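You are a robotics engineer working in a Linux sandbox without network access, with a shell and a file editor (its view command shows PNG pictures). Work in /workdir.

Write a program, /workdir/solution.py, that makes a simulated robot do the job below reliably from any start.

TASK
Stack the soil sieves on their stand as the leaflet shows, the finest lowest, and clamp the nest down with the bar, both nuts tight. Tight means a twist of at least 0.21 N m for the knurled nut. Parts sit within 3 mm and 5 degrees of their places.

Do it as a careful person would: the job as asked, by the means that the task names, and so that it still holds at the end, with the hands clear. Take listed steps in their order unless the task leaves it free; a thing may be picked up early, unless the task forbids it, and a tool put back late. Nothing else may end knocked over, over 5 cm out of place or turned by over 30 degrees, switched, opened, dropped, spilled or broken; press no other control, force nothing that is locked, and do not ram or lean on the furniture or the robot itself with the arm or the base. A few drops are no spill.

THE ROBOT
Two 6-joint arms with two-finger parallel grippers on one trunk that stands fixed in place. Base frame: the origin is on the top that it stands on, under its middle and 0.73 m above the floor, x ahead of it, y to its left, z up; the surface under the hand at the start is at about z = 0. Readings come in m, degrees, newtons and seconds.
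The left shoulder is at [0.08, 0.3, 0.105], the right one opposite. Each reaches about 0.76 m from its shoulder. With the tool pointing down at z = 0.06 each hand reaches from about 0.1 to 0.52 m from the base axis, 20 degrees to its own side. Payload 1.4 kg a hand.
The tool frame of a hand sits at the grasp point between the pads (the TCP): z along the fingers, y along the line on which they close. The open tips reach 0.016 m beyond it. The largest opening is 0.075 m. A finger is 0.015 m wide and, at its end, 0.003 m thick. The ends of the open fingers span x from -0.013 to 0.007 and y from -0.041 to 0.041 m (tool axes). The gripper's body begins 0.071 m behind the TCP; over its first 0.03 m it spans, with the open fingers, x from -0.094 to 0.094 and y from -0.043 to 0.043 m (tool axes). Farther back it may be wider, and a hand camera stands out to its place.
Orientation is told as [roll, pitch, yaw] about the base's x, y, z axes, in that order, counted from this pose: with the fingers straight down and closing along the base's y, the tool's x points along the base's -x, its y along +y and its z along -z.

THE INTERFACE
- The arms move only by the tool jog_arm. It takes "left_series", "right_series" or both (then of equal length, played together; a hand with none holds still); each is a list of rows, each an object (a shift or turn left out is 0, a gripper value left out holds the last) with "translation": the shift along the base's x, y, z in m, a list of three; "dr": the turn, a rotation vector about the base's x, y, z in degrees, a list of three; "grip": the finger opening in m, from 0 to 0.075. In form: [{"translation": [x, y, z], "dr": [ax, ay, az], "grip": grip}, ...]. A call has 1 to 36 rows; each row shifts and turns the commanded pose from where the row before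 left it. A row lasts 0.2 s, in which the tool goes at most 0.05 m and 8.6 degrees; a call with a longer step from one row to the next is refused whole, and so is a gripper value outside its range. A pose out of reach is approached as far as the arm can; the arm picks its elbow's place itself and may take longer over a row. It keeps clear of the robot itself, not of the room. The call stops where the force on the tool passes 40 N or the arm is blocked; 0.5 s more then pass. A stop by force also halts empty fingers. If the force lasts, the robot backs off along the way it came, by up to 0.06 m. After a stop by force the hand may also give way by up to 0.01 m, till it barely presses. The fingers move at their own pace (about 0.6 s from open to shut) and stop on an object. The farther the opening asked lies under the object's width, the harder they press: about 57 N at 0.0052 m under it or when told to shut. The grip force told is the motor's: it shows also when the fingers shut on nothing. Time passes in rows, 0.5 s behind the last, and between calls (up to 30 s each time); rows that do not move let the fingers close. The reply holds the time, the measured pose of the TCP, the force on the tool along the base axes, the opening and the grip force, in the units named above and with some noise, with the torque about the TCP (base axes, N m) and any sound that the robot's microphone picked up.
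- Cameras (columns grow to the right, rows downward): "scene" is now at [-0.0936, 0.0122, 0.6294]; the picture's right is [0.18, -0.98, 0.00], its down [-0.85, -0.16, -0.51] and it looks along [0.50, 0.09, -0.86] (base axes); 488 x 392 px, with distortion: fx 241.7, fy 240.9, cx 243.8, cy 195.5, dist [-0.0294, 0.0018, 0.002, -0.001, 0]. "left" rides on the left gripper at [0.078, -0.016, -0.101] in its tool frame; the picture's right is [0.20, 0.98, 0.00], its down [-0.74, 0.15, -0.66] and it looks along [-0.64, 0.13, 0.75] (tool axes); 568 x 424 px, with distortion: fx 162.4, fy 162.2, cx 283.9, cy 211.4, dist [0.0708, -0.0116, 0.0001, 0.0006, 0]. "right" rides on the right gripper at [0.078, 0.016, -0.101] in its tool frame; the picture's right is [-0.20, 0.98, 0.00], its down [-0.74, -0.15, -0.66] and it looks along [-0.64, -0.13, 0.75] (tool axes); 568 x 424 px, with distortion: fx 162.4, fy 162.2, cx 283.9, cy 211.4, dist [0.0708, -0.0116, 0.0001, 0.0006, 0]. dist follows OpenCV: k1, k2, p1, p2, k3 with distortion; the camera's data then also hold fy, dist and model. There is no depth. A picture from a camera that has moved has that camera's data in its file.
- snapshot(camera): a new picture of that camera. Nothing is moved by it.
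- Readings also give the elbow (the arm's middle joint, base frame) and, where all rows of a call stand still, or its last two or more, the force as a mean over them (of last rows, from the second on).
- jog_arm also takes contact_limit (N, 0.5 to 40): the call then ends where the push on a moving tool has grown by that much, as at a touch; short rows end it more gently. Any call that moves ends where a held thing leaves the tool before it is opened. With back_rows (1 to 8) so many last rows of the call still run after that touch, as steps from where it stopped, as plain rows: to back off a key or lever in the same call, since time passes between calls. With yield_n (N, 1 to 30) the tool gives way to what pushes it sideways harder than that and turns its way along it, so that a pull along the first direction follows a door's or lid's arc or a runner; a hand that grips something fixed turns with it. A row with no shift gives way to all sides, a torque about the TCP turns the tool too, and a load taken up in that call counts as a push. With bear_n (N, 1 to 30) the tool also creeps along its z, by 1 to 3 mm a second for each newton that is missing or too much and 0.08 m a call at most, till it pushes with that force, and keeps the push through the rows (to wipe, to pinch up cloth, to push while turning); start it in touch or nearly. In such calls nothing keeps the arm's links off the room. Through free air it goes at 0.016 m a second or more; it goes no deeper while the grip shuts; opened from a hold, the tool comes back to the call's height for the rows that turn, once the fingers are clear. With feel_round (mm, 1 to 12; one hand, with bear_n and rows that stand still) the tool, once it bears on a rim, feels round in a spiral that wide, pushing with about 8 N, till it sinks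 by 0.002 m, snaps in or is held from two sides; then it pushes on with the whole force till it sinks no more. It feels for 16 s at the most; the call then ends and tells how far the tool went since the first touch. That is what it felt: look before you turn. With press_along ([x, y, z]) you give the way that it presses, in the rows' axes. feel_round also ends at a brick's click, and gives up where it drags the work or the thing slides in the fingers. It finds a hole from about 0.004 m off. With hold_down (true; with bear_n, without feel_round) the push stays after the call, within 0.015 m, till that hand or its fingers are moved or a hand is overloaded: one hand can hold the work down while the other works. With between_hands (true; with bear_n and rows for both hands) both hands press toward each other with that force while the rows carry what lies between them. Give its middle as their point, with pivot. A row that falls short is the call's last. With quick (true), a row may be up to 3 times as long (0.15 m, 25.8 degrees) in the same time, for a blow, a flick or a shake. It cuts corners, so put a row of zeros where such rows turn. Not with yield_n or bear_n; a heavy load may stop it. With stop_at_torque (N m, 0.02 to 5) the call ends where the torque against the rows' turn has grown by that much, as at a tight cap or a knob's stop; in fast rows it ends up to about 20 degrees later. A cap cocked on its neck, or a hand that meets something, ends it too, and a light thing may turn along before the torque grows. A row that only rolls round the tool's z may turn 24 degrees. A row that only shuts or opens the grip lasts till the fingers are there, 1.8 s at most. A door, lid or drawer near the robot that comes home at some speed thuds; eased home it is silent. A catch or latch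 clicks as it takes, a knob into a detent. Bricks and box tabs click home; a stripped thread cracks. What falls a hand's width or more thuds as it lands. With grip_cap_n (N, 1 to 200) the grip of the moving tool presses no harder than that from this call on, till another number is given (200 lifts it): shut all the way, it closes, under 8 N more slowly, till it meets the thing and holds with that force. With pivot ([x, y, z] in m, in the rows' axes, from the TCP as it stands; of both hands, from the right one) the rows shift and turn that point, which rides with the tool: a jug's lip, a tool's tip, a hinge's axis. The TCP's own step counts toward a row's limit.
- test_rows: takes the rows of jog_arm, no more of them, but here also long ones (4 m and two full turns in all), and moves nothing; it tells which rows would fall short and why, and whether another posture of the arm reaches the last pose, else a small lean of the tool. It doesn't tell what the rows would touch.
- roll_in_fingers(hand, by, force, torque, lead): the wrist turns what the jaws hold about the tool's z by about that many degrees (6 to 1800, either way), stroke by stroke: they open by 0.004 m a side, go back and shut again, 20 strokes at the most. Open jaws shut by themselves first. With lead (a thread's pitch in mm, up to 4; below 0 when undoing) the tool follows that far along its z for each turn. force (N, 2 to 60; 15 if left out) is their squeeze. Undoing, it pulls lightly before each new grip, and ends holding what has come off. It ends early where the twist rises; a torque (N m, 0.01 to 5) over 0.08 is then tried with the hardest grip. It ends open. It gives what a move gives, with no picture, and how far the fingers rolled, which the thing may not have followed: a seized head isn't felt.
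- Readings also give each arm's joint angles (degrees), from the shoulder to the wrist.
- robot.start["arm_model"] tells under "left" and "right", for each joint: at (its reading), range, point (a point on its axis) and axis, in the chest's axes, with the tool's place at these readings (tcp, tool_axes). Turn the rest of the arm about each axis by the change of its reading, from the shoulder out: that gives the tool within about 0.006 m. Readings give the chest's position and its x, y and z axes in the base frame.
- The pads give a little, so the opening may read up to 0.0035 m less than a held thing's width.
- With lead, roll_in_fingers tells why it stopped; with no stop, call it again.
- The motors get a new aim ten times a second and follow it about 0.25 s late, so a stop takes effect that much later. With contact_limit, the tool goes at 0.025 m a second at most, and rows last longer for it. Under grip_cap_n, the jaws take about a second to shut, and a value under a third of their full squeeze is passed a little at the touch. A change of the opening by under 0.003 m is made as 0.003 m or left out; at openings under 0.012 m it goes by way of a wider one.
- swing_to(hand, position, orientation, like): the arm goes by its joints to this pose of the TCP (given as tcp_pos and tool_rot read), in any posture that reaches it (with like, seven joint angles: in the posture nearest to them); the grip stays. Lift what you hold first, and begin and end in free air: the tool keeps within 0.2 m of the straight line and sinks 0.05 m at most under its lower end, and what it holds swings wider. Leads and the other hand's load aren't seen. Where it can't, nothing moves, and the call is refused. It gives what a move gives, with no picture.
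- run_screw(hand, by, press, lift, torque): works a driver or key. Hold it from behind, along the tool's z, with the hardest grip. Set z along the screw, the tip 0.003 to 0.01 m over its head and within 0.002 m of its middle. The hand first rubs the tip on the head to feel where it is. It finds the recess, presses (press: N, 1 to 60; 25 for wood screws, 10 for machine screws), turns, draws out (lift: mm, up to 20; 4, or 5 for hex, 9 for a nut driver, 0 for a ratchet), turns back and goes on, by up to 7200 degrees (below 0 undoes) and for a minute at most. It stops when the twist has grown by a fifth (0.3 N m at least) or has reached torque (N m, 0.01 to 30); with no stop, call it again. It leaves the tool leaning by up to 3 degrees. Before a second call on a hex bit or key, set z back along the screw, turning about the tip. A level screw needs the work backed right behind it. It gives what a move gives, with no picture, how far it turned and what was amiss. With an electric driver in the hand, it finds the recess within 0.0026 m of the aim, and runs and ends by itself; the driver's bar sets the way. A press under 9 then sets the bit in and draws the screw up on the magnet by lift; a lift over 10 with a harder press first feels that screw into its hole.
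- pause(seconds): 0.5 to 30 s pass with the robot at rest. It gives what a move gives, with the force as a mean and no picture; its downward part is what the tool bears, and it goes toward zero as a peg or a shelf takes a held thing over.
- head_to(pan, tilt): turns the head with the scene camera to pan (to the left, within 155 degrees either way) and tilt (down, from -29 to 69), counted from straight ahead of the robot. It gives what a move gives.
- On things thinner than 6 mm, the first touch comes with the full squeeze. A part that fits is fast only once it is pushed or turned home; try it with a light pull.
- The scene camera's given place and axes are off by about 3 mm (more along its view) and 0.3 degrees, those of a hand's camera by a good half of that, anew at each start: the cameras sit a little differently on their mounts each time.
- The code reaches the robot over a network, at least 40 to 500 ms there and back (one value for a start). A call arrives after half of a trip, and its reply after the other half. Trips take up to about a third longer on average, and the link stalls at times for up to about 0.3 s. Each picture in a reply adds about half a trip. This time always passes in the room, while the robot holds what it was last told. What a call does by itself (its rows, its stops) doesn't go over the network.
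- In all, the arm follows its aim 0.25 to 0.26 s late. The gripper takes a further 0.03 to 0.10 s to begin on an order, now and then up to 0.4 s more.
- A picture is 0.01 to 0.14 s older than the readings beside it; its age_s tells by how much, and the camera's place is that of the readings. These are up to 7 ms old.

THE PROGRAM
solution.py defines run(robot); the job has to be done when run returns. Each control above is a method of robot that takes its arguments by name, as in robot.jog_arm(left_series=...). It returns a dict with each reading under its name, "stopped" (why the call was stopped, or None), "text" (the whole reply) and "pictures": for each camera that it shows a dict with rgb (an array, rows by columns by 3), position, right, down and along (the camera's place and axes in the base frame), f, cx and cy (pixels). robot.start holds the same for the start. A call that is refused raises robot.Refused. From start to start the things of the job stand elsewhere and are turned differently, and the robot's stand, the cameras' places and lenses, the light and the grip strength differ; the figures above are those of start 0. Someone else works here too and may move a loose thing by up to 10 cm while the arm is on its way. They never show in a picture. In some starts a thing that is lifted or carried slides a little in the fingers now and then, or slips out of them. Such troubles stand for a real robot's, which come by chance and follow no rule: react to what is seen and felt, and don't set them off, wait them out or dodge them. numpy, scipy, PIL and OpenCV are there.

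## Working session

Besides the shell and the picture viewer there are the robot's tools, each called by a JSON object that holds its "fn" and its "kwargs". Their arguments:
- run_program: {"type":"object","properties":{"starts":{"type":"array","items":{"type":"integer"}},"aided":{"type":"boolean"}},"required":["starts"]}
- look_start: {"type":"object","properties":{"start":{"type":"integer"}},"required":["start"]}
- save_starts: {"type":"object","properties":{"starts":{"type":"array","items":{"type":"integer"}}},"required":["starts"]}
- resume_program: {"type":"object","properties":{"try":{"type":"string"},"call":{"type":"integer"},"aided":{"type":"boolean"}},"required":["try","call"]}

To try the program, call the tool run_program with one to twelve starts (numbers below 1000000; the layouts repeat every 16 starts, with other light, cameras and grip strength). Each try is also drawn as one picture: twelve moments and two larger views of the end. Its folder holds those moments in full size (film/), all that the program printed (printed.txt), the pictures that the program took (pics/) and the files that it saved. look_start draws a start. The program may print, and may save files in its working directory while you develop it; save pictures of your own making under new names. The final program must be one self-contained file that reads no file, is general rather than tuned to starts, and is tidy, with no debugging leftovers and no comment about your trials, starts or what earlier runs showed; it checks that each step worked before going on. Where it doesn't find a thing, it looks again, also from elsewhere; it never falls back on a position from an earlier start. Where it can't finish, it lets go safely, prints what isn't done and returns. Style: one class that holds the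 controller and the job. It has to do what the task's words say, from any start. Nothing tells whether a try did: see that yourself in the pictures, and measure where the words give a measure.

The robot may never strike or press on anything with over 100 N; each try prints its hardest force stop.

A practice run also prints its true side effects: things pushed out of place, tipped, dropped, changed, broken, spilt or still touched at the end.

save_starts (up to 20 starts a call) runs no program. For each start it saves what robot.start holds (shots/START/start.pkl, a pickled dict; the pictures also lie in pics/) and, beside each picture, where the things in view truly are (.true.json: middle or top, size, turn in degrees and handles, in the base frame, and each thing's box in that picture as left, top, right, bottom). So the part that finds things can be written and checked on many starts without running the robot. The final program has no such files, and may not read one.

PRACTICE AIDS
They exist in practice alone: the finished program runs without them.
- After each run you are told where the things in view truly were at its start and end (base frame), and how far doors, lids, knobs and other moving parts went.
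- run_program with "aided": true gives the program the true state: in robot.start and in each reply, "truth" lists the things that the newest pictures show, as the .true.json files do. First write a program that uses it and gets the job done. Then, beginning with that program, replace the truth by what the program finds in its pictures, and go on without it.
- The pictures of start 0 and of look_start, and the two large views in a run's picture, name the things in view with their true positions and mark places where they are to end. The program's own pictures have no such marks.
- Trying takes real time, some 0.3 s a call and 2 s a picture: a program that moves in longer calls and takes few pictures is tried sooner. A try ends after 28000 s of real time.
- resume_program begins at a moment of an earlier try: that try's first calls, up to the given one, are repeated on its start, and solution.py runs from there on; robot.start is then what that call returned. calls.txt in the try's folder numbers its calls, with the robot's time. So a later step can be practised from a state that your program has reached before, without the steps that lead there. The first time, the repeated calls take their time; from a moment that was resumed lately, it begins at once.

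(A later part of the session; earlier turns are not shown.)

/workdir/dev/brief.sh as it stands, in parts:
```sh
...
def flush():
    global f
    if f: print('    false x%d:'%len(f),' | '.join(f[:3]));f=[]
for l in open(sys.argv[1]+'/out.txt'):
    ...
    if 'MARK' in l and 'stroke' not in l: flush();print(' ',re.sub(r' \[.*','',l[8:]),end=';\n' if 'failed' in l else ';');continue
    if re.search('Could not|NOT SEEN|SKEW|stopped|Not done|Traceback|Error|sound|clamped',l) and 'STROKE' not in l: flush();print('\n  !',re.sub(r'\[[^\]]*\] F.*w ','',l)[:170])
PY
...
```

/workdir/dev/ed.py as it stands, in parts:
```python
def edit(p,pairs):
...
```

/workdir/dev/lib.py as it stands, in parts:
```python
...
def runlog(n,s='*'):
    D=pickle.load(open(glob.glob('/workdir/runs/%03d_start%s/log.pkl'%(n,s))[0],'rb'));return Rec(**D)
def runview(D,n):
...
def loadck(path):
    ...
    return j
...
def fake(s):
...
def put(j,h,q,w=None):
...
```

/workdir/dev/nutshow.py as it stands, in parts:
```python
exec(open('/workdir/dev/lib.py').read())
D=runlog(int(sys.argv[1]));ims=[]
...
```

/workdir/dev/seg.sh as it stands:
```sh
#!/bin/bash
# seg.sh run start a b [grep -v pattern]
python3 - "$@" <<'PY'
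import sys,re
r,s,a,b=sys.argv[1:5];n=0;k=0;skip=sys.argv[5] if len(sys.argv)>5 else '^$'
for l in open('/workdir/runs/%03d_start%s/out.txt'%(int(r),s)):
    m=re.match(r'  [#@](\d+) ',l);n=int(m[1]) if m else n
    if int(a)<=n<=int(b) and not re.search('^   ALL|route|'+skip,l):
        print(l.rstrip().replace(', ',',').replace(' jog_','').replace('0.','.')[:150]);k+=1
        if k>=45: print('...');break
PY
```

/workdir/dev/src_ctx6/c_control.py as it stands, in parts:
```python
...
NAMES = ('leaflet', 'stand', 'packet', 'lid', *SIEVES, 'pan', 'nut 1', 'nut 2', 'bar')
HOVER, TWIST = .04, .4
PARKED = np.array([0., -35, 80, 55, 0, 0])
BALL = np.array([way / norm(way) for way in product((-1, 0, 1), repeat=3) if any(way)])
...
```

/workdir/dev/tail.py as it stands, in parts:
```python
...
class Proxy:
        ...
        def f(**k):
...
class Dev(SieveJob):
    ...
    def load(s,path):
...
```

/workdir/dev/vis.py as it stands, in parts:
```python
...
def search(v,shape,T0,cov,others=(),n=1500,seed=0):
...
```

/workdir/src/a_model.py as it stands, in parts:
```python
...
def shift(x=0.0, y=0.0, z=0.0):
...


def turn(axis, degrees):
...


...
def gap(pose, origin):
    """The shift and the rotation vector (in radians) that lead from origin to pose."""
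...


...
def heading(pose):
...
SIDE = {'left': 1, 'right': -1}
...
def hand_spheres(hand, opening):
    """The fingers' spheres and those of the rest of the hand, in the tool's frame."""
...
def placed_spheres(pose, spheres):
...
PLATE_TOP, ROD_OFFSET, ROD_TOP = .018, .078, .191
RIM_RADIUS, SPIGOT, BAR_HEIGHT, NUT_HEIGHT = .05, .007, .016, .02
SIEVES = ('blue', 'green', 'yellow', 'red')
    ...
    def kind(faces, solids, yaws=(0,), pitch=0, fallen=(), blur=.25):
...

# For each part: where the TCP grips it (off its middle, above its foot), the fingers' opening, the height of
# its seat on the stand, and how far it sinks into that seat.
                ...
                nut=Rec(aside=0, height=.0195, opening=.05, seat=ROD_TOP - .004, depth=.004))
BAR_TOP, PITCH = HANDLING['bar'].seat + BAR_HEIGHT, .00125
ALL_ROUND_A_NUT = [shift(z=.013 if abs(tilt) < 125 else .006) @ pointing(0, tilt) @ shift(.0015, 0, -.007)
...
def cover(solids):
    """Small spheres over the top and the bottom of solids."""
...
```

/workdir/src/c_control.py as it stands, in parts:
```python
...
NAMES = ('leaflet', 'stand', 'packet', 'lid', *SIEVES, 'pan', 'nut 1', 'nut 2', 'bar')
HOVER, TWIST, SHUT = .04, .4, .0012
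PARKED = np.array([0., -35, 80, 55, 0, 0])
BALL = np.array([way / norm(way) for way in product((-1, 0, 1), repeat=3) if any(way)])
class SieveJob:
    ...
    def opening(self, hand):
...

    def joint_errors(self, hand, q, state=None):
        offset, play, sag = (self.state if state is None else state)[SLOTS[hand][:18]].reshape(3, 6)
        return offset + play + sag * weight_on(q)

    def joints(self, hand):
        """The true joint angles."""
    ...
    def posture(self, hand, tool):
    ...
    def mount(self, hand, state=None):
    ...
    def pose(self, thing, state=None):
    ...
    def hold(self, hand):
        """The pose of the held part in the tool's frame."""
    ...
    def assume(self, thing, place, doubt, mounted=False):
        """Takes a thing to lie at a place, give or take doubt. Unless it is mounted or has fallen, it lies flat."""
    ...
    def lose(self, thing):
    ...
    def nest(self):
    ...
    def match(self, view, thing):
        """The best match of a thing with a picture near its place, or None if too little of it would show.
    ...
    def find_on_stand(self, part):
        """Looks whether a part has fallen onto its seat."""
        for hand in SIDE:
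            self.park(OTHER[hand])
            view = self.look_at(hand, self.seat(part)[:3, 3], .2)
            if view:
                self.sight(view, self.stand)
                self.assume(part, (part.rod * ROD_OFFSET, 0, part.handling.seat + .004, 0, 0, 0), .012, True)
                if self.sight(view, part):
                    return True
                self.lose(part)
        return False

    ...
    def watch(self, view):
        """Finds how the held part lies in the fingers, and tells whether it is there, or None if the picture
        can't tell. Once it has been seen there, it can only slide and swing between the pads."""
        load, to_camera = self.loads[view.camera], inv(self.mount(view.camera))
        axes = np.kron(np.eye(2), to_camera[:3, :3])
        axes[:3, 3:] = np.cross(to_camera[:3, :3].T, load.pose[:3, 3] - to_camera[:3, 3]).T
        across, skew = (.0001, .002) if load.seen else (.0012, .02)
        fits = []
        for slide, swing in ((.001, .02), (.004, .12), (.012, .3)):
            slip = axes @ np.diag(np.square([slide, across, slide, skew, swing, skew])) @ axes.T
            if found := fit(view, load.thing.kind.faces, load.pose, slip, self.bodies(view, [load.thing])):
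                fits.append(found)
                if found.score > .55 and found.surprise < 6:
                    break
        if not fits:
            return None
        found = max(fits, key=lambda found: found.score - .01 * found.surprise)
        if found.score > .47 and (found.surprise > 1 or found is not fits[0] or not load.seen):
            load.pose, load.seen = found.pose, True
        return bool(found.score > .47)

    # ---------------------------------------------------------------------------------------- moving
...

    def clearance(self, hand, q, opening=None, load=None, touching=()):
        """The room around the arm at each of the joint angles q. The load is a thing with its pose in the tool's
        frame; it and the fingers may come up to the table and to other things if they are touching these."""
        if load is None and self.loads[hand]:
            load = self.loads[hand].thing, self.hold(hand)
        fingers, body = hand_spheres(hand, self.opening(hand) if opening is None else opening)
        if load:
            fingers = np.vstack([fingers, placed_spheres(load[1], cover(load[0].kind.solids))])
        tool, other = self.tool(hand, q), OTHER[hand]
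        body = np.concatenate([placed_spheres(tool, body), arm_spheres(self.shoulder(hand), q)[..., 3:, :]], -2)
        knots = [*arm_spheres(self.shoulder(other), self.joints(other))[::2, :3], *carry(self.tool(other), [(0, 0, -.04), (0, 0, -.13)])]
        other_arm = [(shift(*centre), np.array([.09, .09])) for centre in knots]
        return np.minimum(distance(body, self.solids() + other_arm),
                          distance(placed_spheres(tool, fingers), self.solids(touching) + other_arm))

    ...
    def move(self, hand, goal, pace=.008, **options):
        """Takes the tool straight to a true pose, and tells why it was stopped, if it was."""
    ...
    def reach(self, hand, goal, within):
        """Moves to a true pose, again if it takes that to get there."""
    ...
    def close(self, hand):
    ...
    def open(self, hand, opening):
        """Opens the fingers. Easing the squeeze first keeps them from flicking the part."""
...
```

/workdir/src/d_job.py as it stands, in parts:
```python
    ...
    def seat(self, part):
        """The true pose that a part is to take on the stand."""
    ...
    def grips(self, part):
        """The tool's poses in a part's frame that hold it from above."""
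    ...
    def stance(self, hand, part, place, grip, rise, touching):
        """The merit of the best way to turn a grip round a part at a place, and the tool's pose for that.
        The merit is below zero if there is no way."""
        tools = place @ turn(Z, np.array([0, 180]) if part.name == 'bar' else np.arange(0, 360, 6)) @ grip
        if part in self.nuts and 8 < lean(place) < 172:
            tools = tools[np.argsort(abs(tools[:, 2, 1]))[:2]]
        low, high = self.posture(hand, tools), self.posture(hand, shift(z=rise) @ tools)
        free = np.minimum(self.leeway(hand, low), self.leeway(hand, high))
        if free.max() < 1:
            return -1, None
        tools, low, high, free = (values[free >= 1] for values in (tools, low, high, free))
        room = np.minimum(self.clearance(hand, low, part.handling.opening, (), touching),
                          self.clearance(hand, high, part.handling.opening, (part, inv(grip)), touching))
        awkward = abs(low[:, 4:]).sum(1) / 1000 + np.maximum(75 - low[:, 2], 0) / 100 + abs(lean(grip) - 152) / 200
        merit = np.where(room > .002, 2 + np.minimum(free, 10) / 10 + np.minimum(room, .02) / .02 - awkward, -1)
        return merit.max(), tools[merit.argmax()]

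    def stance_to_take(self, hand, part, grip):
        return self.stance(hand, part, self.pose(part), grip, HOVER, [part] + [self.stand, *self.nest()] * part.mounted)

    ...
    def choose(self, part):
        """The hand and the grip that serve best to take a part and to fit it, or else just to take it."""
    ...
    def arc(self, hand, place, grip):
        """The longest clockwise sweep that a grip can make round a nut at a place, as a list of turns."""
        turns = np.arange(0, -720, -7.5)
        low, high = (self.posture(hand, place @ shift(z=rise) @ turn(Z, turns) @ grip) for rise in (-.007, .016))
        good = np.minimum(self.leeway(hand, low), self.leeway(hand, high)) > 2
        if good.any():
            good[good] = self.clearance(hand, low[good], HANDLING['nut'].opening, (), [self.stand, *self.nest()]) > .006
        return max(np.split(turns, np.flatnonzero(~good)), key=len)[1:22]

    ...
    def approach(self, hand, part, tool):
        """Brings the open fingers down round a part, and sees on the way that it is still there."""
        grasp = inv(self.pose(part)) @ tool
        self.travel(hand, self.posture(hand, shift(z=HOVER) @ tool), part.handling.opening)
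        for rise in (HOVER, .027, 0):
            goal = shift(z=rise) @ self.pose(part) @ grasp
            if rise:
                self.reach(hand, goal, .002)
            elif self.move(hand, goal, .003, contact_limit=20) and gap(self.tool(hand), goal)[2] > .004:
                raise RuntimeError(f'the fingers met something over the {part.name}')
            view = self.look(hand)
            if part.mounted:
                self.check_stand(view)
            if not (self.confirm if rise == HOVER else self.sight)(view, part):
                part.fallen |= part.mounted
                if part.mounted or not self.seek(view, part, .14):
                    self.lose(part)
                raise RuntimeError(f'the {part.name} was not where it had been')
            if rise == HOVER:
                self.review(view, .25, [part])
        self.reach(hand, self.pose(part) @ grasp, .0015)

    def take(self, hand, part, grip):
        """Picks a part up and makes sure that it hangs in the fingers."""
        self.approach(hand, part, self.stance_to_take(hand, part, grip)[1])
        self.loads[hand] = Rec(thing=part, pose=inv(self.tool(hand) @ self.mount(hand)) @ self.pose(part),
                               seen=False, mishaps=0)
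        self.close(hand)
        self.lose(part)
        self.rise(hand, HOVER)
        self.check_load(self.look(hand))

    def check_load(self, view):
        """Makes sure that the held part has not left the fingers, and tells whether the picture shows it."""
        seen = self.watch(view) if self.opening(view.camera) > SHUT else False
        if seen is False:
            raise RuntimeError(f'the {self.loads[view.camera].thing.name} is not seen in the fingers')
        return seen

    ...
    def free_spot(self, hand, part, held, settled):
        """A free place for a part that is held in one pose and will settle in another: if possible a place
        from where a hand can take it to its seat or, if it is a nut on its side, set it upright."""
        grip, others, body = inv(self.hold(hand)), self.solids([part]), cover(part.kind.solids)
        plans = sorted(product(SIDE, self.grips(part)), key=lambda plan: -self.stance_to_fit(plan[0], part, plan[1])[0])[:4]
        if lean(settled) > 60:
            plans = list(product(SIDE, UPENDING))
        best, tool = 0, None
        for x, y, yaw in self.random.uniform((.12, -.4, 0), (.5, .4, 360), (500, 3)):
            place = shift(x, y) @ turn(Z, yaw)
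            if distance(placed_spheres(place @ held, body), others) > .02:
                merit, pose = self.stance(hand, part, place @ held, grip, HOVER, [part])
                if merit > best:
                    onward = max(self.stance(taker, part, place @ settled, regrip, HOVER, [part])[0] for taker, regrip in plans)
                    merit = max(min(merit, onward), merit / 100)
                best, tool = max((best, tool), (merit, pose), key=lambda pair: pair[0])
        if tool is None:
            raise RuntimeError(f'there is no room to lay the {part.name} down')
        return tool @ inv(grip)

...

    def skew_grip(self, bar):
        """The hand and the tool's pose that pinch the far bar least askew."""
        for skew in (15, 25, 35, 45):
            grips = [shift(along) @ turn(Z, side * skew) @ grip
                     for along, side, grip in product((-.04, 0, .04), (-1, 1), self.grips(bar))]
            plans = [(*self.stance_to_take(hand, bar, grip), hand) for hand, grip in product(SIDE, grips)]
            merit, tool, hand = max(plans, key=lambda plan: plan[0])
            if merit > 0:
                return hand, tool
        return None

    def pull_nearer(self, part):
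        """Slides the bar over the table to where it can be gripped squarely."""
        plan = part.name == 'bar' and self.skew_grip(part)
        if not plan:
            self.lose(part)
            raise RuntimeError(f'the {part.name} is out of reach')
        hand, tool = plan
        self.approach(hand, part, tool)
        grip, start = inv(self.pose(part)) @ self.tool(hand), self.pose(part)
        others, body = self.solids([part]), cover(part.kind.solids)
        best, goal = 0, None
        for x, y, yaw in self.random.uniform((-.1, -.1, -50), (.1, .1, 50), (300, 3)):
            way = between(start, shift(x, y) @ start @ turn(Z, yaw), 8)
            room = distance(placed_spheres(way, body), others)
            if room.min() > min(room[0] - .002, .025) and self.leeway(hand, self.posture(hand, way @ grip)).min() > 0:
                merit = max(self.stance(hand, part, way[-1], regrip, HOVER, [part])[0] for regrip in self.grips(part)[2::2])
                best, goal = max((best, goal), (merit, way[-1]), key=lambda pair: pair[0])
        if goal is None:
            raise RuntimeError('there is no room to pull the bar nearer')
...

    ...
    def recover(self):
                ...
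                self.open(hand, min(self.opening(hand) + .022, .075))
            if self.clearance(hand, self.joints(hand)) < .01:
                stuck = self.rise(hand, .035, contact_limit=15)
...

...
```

```bash
cd /workdir; dev/seg.sh 31 48 254 332 'sight (lid|bar|nut|red|lea|pac|stand)|^  #.* l (1[0-9]|2[0-9]) t' | sed 's/ T \[[^]]*\]//; s/ d \[[^]]*\]//' | cut -c1-130; grep "^   ALL" runs/031_start48/out.txt | sed -n 8,13p | python3 -c "
import sys
for l in sys.stdin: print([(n,c,t) for n,c,t in eval(l[6:]) if n[:3] in('gre','yel')])"
```

```text
  @255 l watch yellow False sc .28 ev 301 su .0 [36.9 4.  61.3] lean .5
  @258 l watch yellow False sc .05 ev 329 su 4.0 [36.9 4.  61.3] lean .4
  #260 l 4 t489.7 [.3607,.29,.0786] F [1.9,.6,-.4] w .0 .1   {'grip_cap_n': 4}
  #261 l 1 t49.7 [.3619,.2903,.0794] F [-1.9,.5,-.8] w .026 .0
  #262 l 7 t492.8 [.3626,.2895,.1191] F [-.4,1.1,-1.1] w .026 .1
  seek @263 yellow False []
  @268 l sight yellow True sc .86 ev 200 su 6.1 [.0014,-.0116,.1019,.0,-19.1036,-4.4945]
   SEAT yellow [  1.4 -11.6   4.9] 19.6
CHOOSE yellow 0 3.98 left ('tilt 28',array([-.005 ,-.0488, .031 ])) 3.3s
  #271 l 2 t514.0 [.3372,.0273,.1617] F [-1.8,2.9,-2.0] w .026 .0
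  @272 l sight yellow True sc .81 ev 284 su 1.3 [.0019,-.0121,.1012,.0,-19.2234,-4.8383]
  #273 l 3 t516.7 [.3358,.0277,.1483] F [-.5,-.2,1.2] w .026 .0
  @274 l sight yellow True sc .77 ev 274 su .3 [.002,-.0121,.1009,.0,-19.2567,-4.9525]
  @276 l sight yellow True sc .72 ev 235 su 1.1 [.002,-.0122,.1011,.0,-19.4217,-4.9726]
  #277 l 2 t522.5 [.3368,.0267,.1211] F [-2.2,3.1,-1.1] w .026 .1
  #278 l 1 t528.1 [.3349,.0245,.1206] F [-2.4,1.7,-.7] w .0058 56.8   {'grip_cap_n': 200}
  #279 l 7 t53.2 [.3355,.025,.1582] F [1.1,-.6,-4.2] w .0056 57.4
  @280 l watch yellow True sc .49 ev 199 su 4.1 [ 2.5 47.1 18.7] lean 19.1
  #281 l 7 t533.6 [.3332,.0313,.1456] F [4.1,-3.2,.9] w .0056 56.7
  @282 l watch yellow False sc .44 ev 180 su .6 [ 2.5 47.1 18.7] lean .4
Could not fit the yellow yet: the yellow is not seen in the fingers.
== MARK failed 283 real 636 [([.378,.066,.096],0)]
  @284 l watch yellow False sc .44 ev 180 su .5 [ 2.5 47.1 18.7] lean .4
  #286 l 2 t537.5 [.3332,.0314,.1455] F [3.2,-2.9,1.0] w .0056 57.1
  @287 l watch yellow False sc .44 ev 184 su .6 [ 2.5 47.1 18.7] lean .4
Could not fit the yellow yet: the yellow is not seen in the fingers.
== MARK failed 288 real 651 [([.378,.066,.096],0)]
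  @289 l watch yellow False sc .43 ev 173 su .1 [ 2.5 47.1 18.7] lean .4
  #291 l 2 t541.4 [.3328,.0309,.1455] F [.7,-.1,-2.2] w .0056 56.8
  @292 l watch yellow False sc .45 ev 181 su .5 [ 2.5 47.1 18.7] lean .3
Could not fit the yellow yet: the yellow is not seen in the fingers.
== MARK failed 293 real 668 [([.378,.066,.096],0)]
  @294 l watch yellow False sc .44 ev 194 su .1 [ 2.5 47.1 18.7] lean .3
  @297 l watch yellow False sc .37 ev 189 su .1 [ 2.5 47.1 18.7] lean 2.2
  #299 l 4 t561.9 [.3517,.3557,.064] F [-.5,-.1,2.2] w .0044 7.8   {'grip_cap_n': 4}
  #300 l 1 t563.0 [.3449,.3527,.0577] F [-1.3,.7,.0] w .0264 .0
  #301 l 7 t565.1 [.3364,.3494,.0892] F [-.1,-.7,-2.9] w .0264 .0
  seek @302 yellow False []
  @307 l sight yellow True sc .78 ev 152 su 21.1 [.3475,.4113,.0306,.0,9.9204,-6.2377]
  seek @307 yellow True ['.42','.76','.78']
CHOOSE yellow 0 3.99 left ('tilt 28',array([-.005 ,-.0488, .031 ])) 1.7s
  @310 l sight yellow True sc .73 ev 305 su 1.0 [.3473,.4117,.031,.0,1.1709,-6.4587]
  #311 l 3 t586.2 [.3515,.3546,.0899] F [-.1,.0,2.7] w .0264 .0
  @312 l sight yellow True sc .68 ev 305 su 1.1 [.3475,.4114,.0312,.0,1.2371,-6.4925]
  @314 l sight yellow True sc .56 ev 280 su .2 [.3475,.4114,.0313,.0,1.2934,-6.5132]
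...
[('green ', [0.379, 0.065, 0.087], 0), ('yellow', [0.384, 0.069, 0.118], 20)]
[('green ', [0.379, 0.065, 0.087], 0), ('yellow', [0.384, 0.069, 0.118], 20)]
[('green ', [0.379, 0.065, 0.087], 0), ('yellow', [0.384, 0.069, 0.118], 20)]
[('green ', [0.373, 0.063, 0.093], 17), ('yellow', [0.379, 0.07, 0.128], 10)]
[('green ', [0.373, 0.063, 0.093], 17), ('yellow', [0.378, 0.07, 0.128], 10)]
[('green ', [0.373, 0.063, 0.093], 17), ('yellow', [0.378, 0.07, 0.128], 10)]
```

```bash
cd /workdir; grep -h -B3 "can't take that pose" runs/031_start49/out.txt | cut -c1-260 | head -6; echo; grep -B7 "Could not put on nut 1" runs/031_start59/out.txt | grep -v "route\|CHOOSE" | sed 's/ T \[[^]]*\]//' | cut -c1-150; echo;  grep -B5 "pan was not where" runs/031_start48/out.txt | cut -c1-150; grep -B5 "met something" runs/031_start49/out.txt | cut -c1-170
```

```text
  #228 jog_ r 1 t435.6 [0.2406, -0.0848, 0.1606] F [0.0, -0.3, 1.2] T [-0.02, -0.02, 0.01] w 0.022 0.0   
  @229 s sight bar True sc 0.88 ev 69 su 0.0 d [-0.  -0.   0.1  0.  -0.   0.1] [0.2134, 0.1302, 0.0, 3.0993]
  route right 2 0.5s room 0.058
  #230 jog_ r 14 t440.1 [0.2203, -0.2998, 0.4217] F [0.9, -0.4, -3.2] T [-0.02, 0.0, -0.07] w 0.022 0.1  [('right hand out of reach, approached as far as the arm can', "row 13 (row 13: the arm can't take that pose from this posture; short by 0.018 m and 4.0 de
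Could not fit the lid yet: the right arm was stopped: row 13 (row 13: the arm can't take that pose from this posture; short by 0.018 m and 4.0 degrees).

  #271 jog_ r 15 t482.5 [0.4859, -0.3131, 0.0519] F [-0.6, 0.4, 2.1] w 0.0504 0.0   
  @272 r sight nut 1 False sc 0.01 ev 51 su 0.0 d [ 0.  -0.1 -0.1  0.  -0.  -0. ] [0.4925, -0.3136, 0.0, 0.0]
  @272 r sight nut 1 True sc 0.89 ev 31 su 0.1 d [0.3 0.1 1.1 0.  0.  0. ] [0.5395, -0.2828, 0.0, 0.0]
  seek @272 nut 1 True ['0.89', '0.04', '0.17', '0.33', '0.89', '0.01', '0.91', '0.02', '0.89']
Could not put on nut 1 yet: the nut 1 was not where it had been.
--
  #277 jog_ r 16 t494.9 [0.5317, -0.2835, 0.052] F [-6.4, -0.8, -1.0] w 0.0504 0.0   
  @278 r sight nut 1 False sc 0.07 ev 52 su 1.3 d [ 1.4 -0.5 -0.2  0.   0.  -0. ] [0.5395, -0.2828, 0.0, 0.0]
  @278 r sight nut 1 True sc 0.92 ev 50 su 0.3 d [ 0.1  0.9 -0.4 -0.1  0.   0. ] [0.5564, -0.2688, 0.0, 0.0]
  seek @278 nut 1 True ['0.93', '0.21', '0.07', '0.90', '0.12', '0.01', '0.16', '0.92', '0.92']
Could not put on nut 1 yet: the nut 1 was not where it had been.

  #54 jog_ l 2 t144.1 [0.3517, -0.1798, 0.0805] F [3.9, -5.4, 0.6] T [0.01, 0.04, 0.02] w 0.026 0.1   
  #55 jog_ l 2 t145.2 [0.3532, -0.1776, 0.0807] F [1.5, -3.1, -0.7] T [0.03, 0.01, 0.05] w 0.026 0.0   
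  @56 l sight pan False sc 0.02 ev 240 su 0.3 d [-1.2  1.1  0.  -0.1 -0.   0. ] [0.4057, -0.1447, 0.0001, 0.0, 0.4463, -0.0887]
  @56 l sight pan True sc 0.76 ev 224 su 0.0 d [-0.1  1.3 -0.3 -0.  -0.1 -0.3] [0.3612, -0.19, 0.0013, 0.0, -0.2349, 0.2394]
  seek @56 pan True ['0.76', '0.28', '0.43', '0.18', '0.76']
Could not fit the pan yet: the pan was not where it had been.
  #286 jog_ r 15 t560.6 [0.2965, -0.1707, 0.0598] F [-0.3, -0.5, 1.9] T [-0.04, 0.06, 0.03] w 0.0605 0.0   
  @287 r sight bar True sc 0.82 ev 147 su 0.9 d [ 0.7 -0.6  1.2  0.2  0.4  0.2] [0.2994, -0.1224, 0.0, 96.5695, -1.3182, -0.1132]
  #288 jog_ r 3 t562.6 [0.2954, -0.1699, 0.0454] F [0.4, 0.6, 1.8] T [-0.04, 0.02, -0.05] w 0.0605 0.1   
  @289 r sight bar True sc 0.82 ev 142 su 2.3 d [-1.4  0.2  0.6 -0.1 -0.1  0. ] [0.3, -0.1227, -0.0002, 96.5413, -1.3564, -0.1406]
  #290 jog_ r 11 t565.8 [0.3047, -0.1659, 0.0318] F [1.7, 1.2, 3.9] T [-0.09, -0.01, 0.01] w 0.0604 0.1 stopped in row 9 (right hand): the force on the tool changed by as
Could not fit the bar yet: the fingers met something over the bar.
```

```bash
cd /workdir; python3 - <<'EOF'
import re,glob,numpy as np
W={}
for d in glob.glob('runs/027_start*')+glob.glob('runs/031_start*'):
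    L=open(d+'/out.txt').read().split('\n');cur=None
    for a,l in zip(L,L[1:]):
        m=re.match(r'  @\d+ \w watch (\w+)',l);w=re.search(r' w (\S+) (\S+)',a)
        if m and w: W.setdefault(m[1],[]).append((float(w[1]),float(w[2])))
for k,v in W.items(): v=np.array(v);print(k,np.percentile(v[:,0],[0,3,50,97,100]).round(4),np.percentile(v[:,1],[0,5,50,100]).round())
EOF
```

```text
pan [0.0017 0.0017 0.003  0.0033 0.0033] [50. 51. 56. 61.]
blue [0.0014 0.0027 0.0029 0.0033 0.0033] [50. 50. 55. 61.]
green [0.0026 0.0026 0.0028 0.003  0.0033] [50. 50. 55. 60.]
yellow [0.0024 0.0024 0.0029 0.0072 0.0072] [ 0. 50. 55. 61.]
red [0.0025 0.0025 0.0029 0.003  0.0031] [50. 51. 54. 60.]
lid [0.0206 0.0206 0.0208 0.0211 0.0211] [50. 50. 54. 60.]
bar [0.0376 0.0376 0.0377 0.0378 0.0378] [50. 51. 55. 61.]
nut [0.0301 0.0301 0.0304 0.031  0.031 ] [50. 50. 54. 60.]
```

```bash
cd /workdir; cat > /tmp/e5.py <<'EOF'
exec(open('/workdir/dev/ed.py').read())
edit('src/a_model.py',[
(("# For each part: where the TCP","BAR_TOP, PITCH"),
'''# For each part: where the TCP grips it (off its middle, above its foot), the fingers' opening before and in the
# grip, the height of its seat on the stand, and how far it sinks into that seat.
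HANDLING = {name: Rec(aside=.0488, height=.031, opening=.026, width=.003, seat=PLATE_TOP + .023 + .028 * i, depth=SPIGOT)
            for i, name in enumerate(SIEVES)}
HANDLING.update(pan=Rec(aside=.0488, height=.027, opening=.026, width=.003, seat=PLATE_TOP, depth=.0085),
                lid=Rec(aside=0, height=.0295, opening=.044, width=.0208, seat=PLATE_TOP + .135, depth=SPIGOT),
                bar=Rec(aside=0, height=.0185, opening=.06, width=.0377, seat=PLATE_TOP + .146, depth=.027),
                nut=Rec(aside=0, height=.0195, opening=.05, width=.0304, seat=ROD_TOP - .004, depth=.004))
'''),
])
edit('src/c_control.py',[
("HOVER, TWIST, SHUT = .04, .4, .0012\n","HOVER, TWIST = .04, .4\n"),
("    def joint_errors(self",'''    def gripping(self, hand):
        return self.opening(hand) > .0008 and self.now[f'{hand}_finger_force'] > 5

    def joint_errors(self'''),
("""        if found.score > .47 and (found.surprise > 1 or found is not fits[0] or not load.seen):
            load.pose, load.seen = found.pose, True
        return bool(found.score > .47)
""","""        if found.score < .47 or found.surprise > 16:
            return False
        if found.surprise > 1 or found is not fits[0] or not load.seen:
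            load.pose, load.seen = found.pose, True
        return True
"""),
(("    def clearance(self","        tool, other = "),
'''    def clearance(self, hand, q, opening=None, touching=()):
        """The room around the arm and its load at each of the joint angles q. If the fingers are to be touching
        some things, they may come up to these and to the table, and the load is left out."""
        fingers, body = hand_spheres(hand, self.opening(hand) if opening is None else opening)
        if self.loads[hand] and not touching:
            fingers = np.vstack([fingers, placed_spheres(self.hold(hand), cover(self.loads[hand].thing.kind.solids))])
'''),
])
edit('src/d_job.py',[
("""        room = np.minimum(self.clearance(hand, low, part.handling.opening, (), touching),
                          self.clearance(hand, high, part.handling.opening, (part, inv(grip)), touching))
""","""        room = self.clearance(hand, np.array([low, high]), part.handling.opening, touching).min(0)
"""),
("HOVER, [part] + [self.stand, *self.nest()] * part.mounted)","HOVER, [part])"),
("HANDLING['nut'].opening, (), [self.stand","HANDLING['nut'].opening, [self.stand"),
("""            elif self.move(hand, goal, .003, contact_limit=20) and gap(self.tool(hand), goal)[2] > .004:
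                raise RuntimeError(f'the fingers met something over the {part.name}')
""","""            else:
                self.move(hand, goal, .003, contact_limit=20)
"""),
("""        self.reach(hand, self.pose(part) @ grasp, .0015)
""","""        goal = self.pose(part) @ grasp
        if gap(self.tool(hand), goal)[2] < .008:
            self.reach(hand, goal, .0015)
        if gap(self.tool(hand), goal)[2] > .004:
            raise RuntimeError(f'the fingers met something over the {part.name}')
"""),
(("        self.loads[hand] = Rec(thing=part","        self.lose(part)\n        self.rise"),
"""        self.close(hand)
        if not self.gripping(hand) or abs(self.opening(hand) - part.handling.width) > .002:
            self.open(hand, part.handling.opening)
            raise RuntimeError(f'the fingers did not close cleanly on the {part.name}')
        self.loads[hand] = Rec(thing=part, pose=pose, seen=False, mishaps=0)
"""),
("""        self.close(hand)
        if not self.gripping(hand) or abs""","""        pose = inv(self.tool(hand) @ self.mount(hand)) @ self.pose(part)
        self.close(hand)
        if not self.gripping(hand) or abs"""),
("self.watch(view) if self.opening(view.camera) > SHUT else False","self.gripping(view.camera) and self.watch(view)"),
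(("            load = self.loads[hand]\n            if load and self.opening","            if self.clearance(hand, self.joints(hand)) < .01"),
"""            if self.loads[hand] and not self.gripping(hand):
                self.loads[hand].thing.fallen, self.loads[hand] = True, None
            if not self.loads[hand] and self.gripping(hand):
                self.open(hand, min(self.opening(hand) + .022, .075))
"""),
(("    def skew_grip(self","    def pull_nearer"),
'''    def pinch_plan(self, bar):
        """The hand and the tool's pose that best pinch the bar anywhere along its length, askew if need be."""
        plans = []
        for hand, along, skew, grip in product(SIDE, np.linspace(-.08, .08, 5), range(-45, 46, 15), self.grips(bar)[::2]):
            merit, tool = self.stance_to_take(hand, bar, shift(along) @ turn(Z, skew) @ grip)
            if merit > 0:
                plans.append((merit - abs(skew) / 20 - 8 * abs(along), hand, tool))
        return plans and max(plans, key=lambda plan: plan[0])[1:]

'''),
("self.skew_grip(part)","self.pinch_plan(part)"),
])
EOF
python3 /tmp/e5.py; cat > /tmp/t5.py <<'EOF'
exec(open('/workdir/dev/lib.py').read())
j=loadck('/workdir/runs/031_start48/ck_244.pkl');j.loads['left']=None;put(j,'left',PARKED,.026);t=j.things['yellow'];j.assume(t,(.002,-.0122,.1012,0,-19.3,-4.6),.001,True)
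m,h,g=j.choose(t);T=j.stance_to_take(h,t,g)[1];print(m,h,(inv(j.pose(j.stand))@T)[:3,3])
import glob
for p in sorted(glob.glob('/workdir/runs/031_start49/ck_29*.pkl'))[:1]:
    j=loadck(p);b=j.things['bar'];put(j,'right',PARKED);t0=time.time();r=j.pinch_plan(b);print(j.choose(b)[0],r and (r[0],(inv(j.pose(b))@r[1])[:3,3],heading(inv(j.pose(b))@r[1]),j.clearance(r[0],j.posture(r[0],r[1]),.06,[b])),time.time()-t0)
for s in range(16):
    j=fake(s);b=j.things['bar']
    if j.choose(b)[1] is None:
        r=j.pinch_plan(b);G=inv(j.pose(b))@r[1];print(s,r[0],G[:3,3],heading(G),j.stance_to_take(r[0],b,G)[0])
EOF
OMP_NUM_THREADS=1 python3 /tmp/t5.py; grep -h SKEW -A3 runs/027_start*/out.txt | cut -c1-100 | grep SKEW
```

```text
3.9580338023423183 left [ 0.0193 -0.0438  0.1467]
-1 ('right', array([-0.085 ,  0.    ,  0.0185]), np.float64(-180.0), np.float64(0.005888528293592806)) 2.3340516090393066
7 left [-0.0365  0.0035  0.0185] 44.999999999999986 3.3234072536147794
SKEW 35 2.240322868282611 left [[ 0.5892  0.5736 -0.569   0.0041]
```

```bash
cd /workdir; python3 - <<'EOF'
exec(open('/workdir/dev/ed.py').read())
edit('src/d_job.py',[("range(-45, 46, 15), self.grips(bar)[::2])","range(-36, 37, 12), self.grips(bar))")])
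edit('src/a_model.py',[("opening=.06, width=.0377","opening=.064, width=.0377")])
EOF
OMP_NUM_THREADS=1 python3 /tmp/t5.py; dev/mk.sh dev/s1.py; sed -i "s/'MARK' in l and 'stroke' not in l: flush();print(' ',re.sub(r' \\\\\[.\*','',l\[8:\]),end=';\\\\n' if 'failed' in l else ';');continue/XX/" dev/brief.sh; cat > dev/brief.py <<'EOF'
# brief.py run [start] : mishaps, false sightings, slides and seats of each try
import sys,re,glob,numpy as np
for d in sorted(glob.glob('/workdir/runs/%03d_start%s'%(int(sys.argv[1]),(sys.argv[2:]or['*'])[0]))):
    out=[];f=[];n=0;seat=[];prev=None;strokes=0
    for l in open(d+'/out.txt'):
        l=l.rstrip();m=re.match(r'  [#@](\d+) ',l);n=int(m[1]) if m else n
        if m:=re.match(r'  (@\d+ \w \w+ .*?) (False|None) (sc \S+ ev \S+ su \S+)?',l): f.append(m[1]+' '+(m[3] or 'None'))
        elif m:=re.match(r'  @\d+ \w watch (\w+(?: \d)?) True sc (\S+) ev \S+ su \S+ d \[([^\]]*)\]',l):
            p=np.array(m[3].split(),float)
            if np.linalg.norm(p[:3])>4 or np.linalg.norm(p[3:])>9: out.append('slide %s @%d %.0fmm %.0fdeg'%(m[1],n,np.linalg.norm(p[:3]),np.linalg.norm(p[3:])))
        elif m:=re.match(r'   SEAT (\w+(?: \d)?) \[([^\]]*)\] (\S+)',l): p=np.array(m[2].split(),float);seat.append('%s%.1f'%(m[1][0],np.hypot(*p[:2])))
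        elif 'Could not' in l: out.append('#%d %s'%(n,l[10:125]))
        elif 'sound' in l: out.append('#%d %s'%(n,l[l.index('sound'):][:50]))
        elif re.search('Not done|Traceback|Error',l): out.append(l[:100])
        strokes+='STROKE' in l
    print('##',d[18:],' '.join(seat),'strokes',strokes)
    if f: print('   false x%d:'%len(f),' | '.join(f[:4]))
    for o in out[:12]: print('   !',o)
EOF
```

```text
3.9580338023423183 left [ 0.0193 -0.0438  0.1467]
-1 ('right', array([-0.085 ,  0.    ,  0.0185]), np.float64(-180.0), np.float64(0.005888528293592806)) 4.44287371635437
7 left [-0.036   0.0029  0.0185] 35.99999999999999 2.899354018893247
1601 solution.py
```

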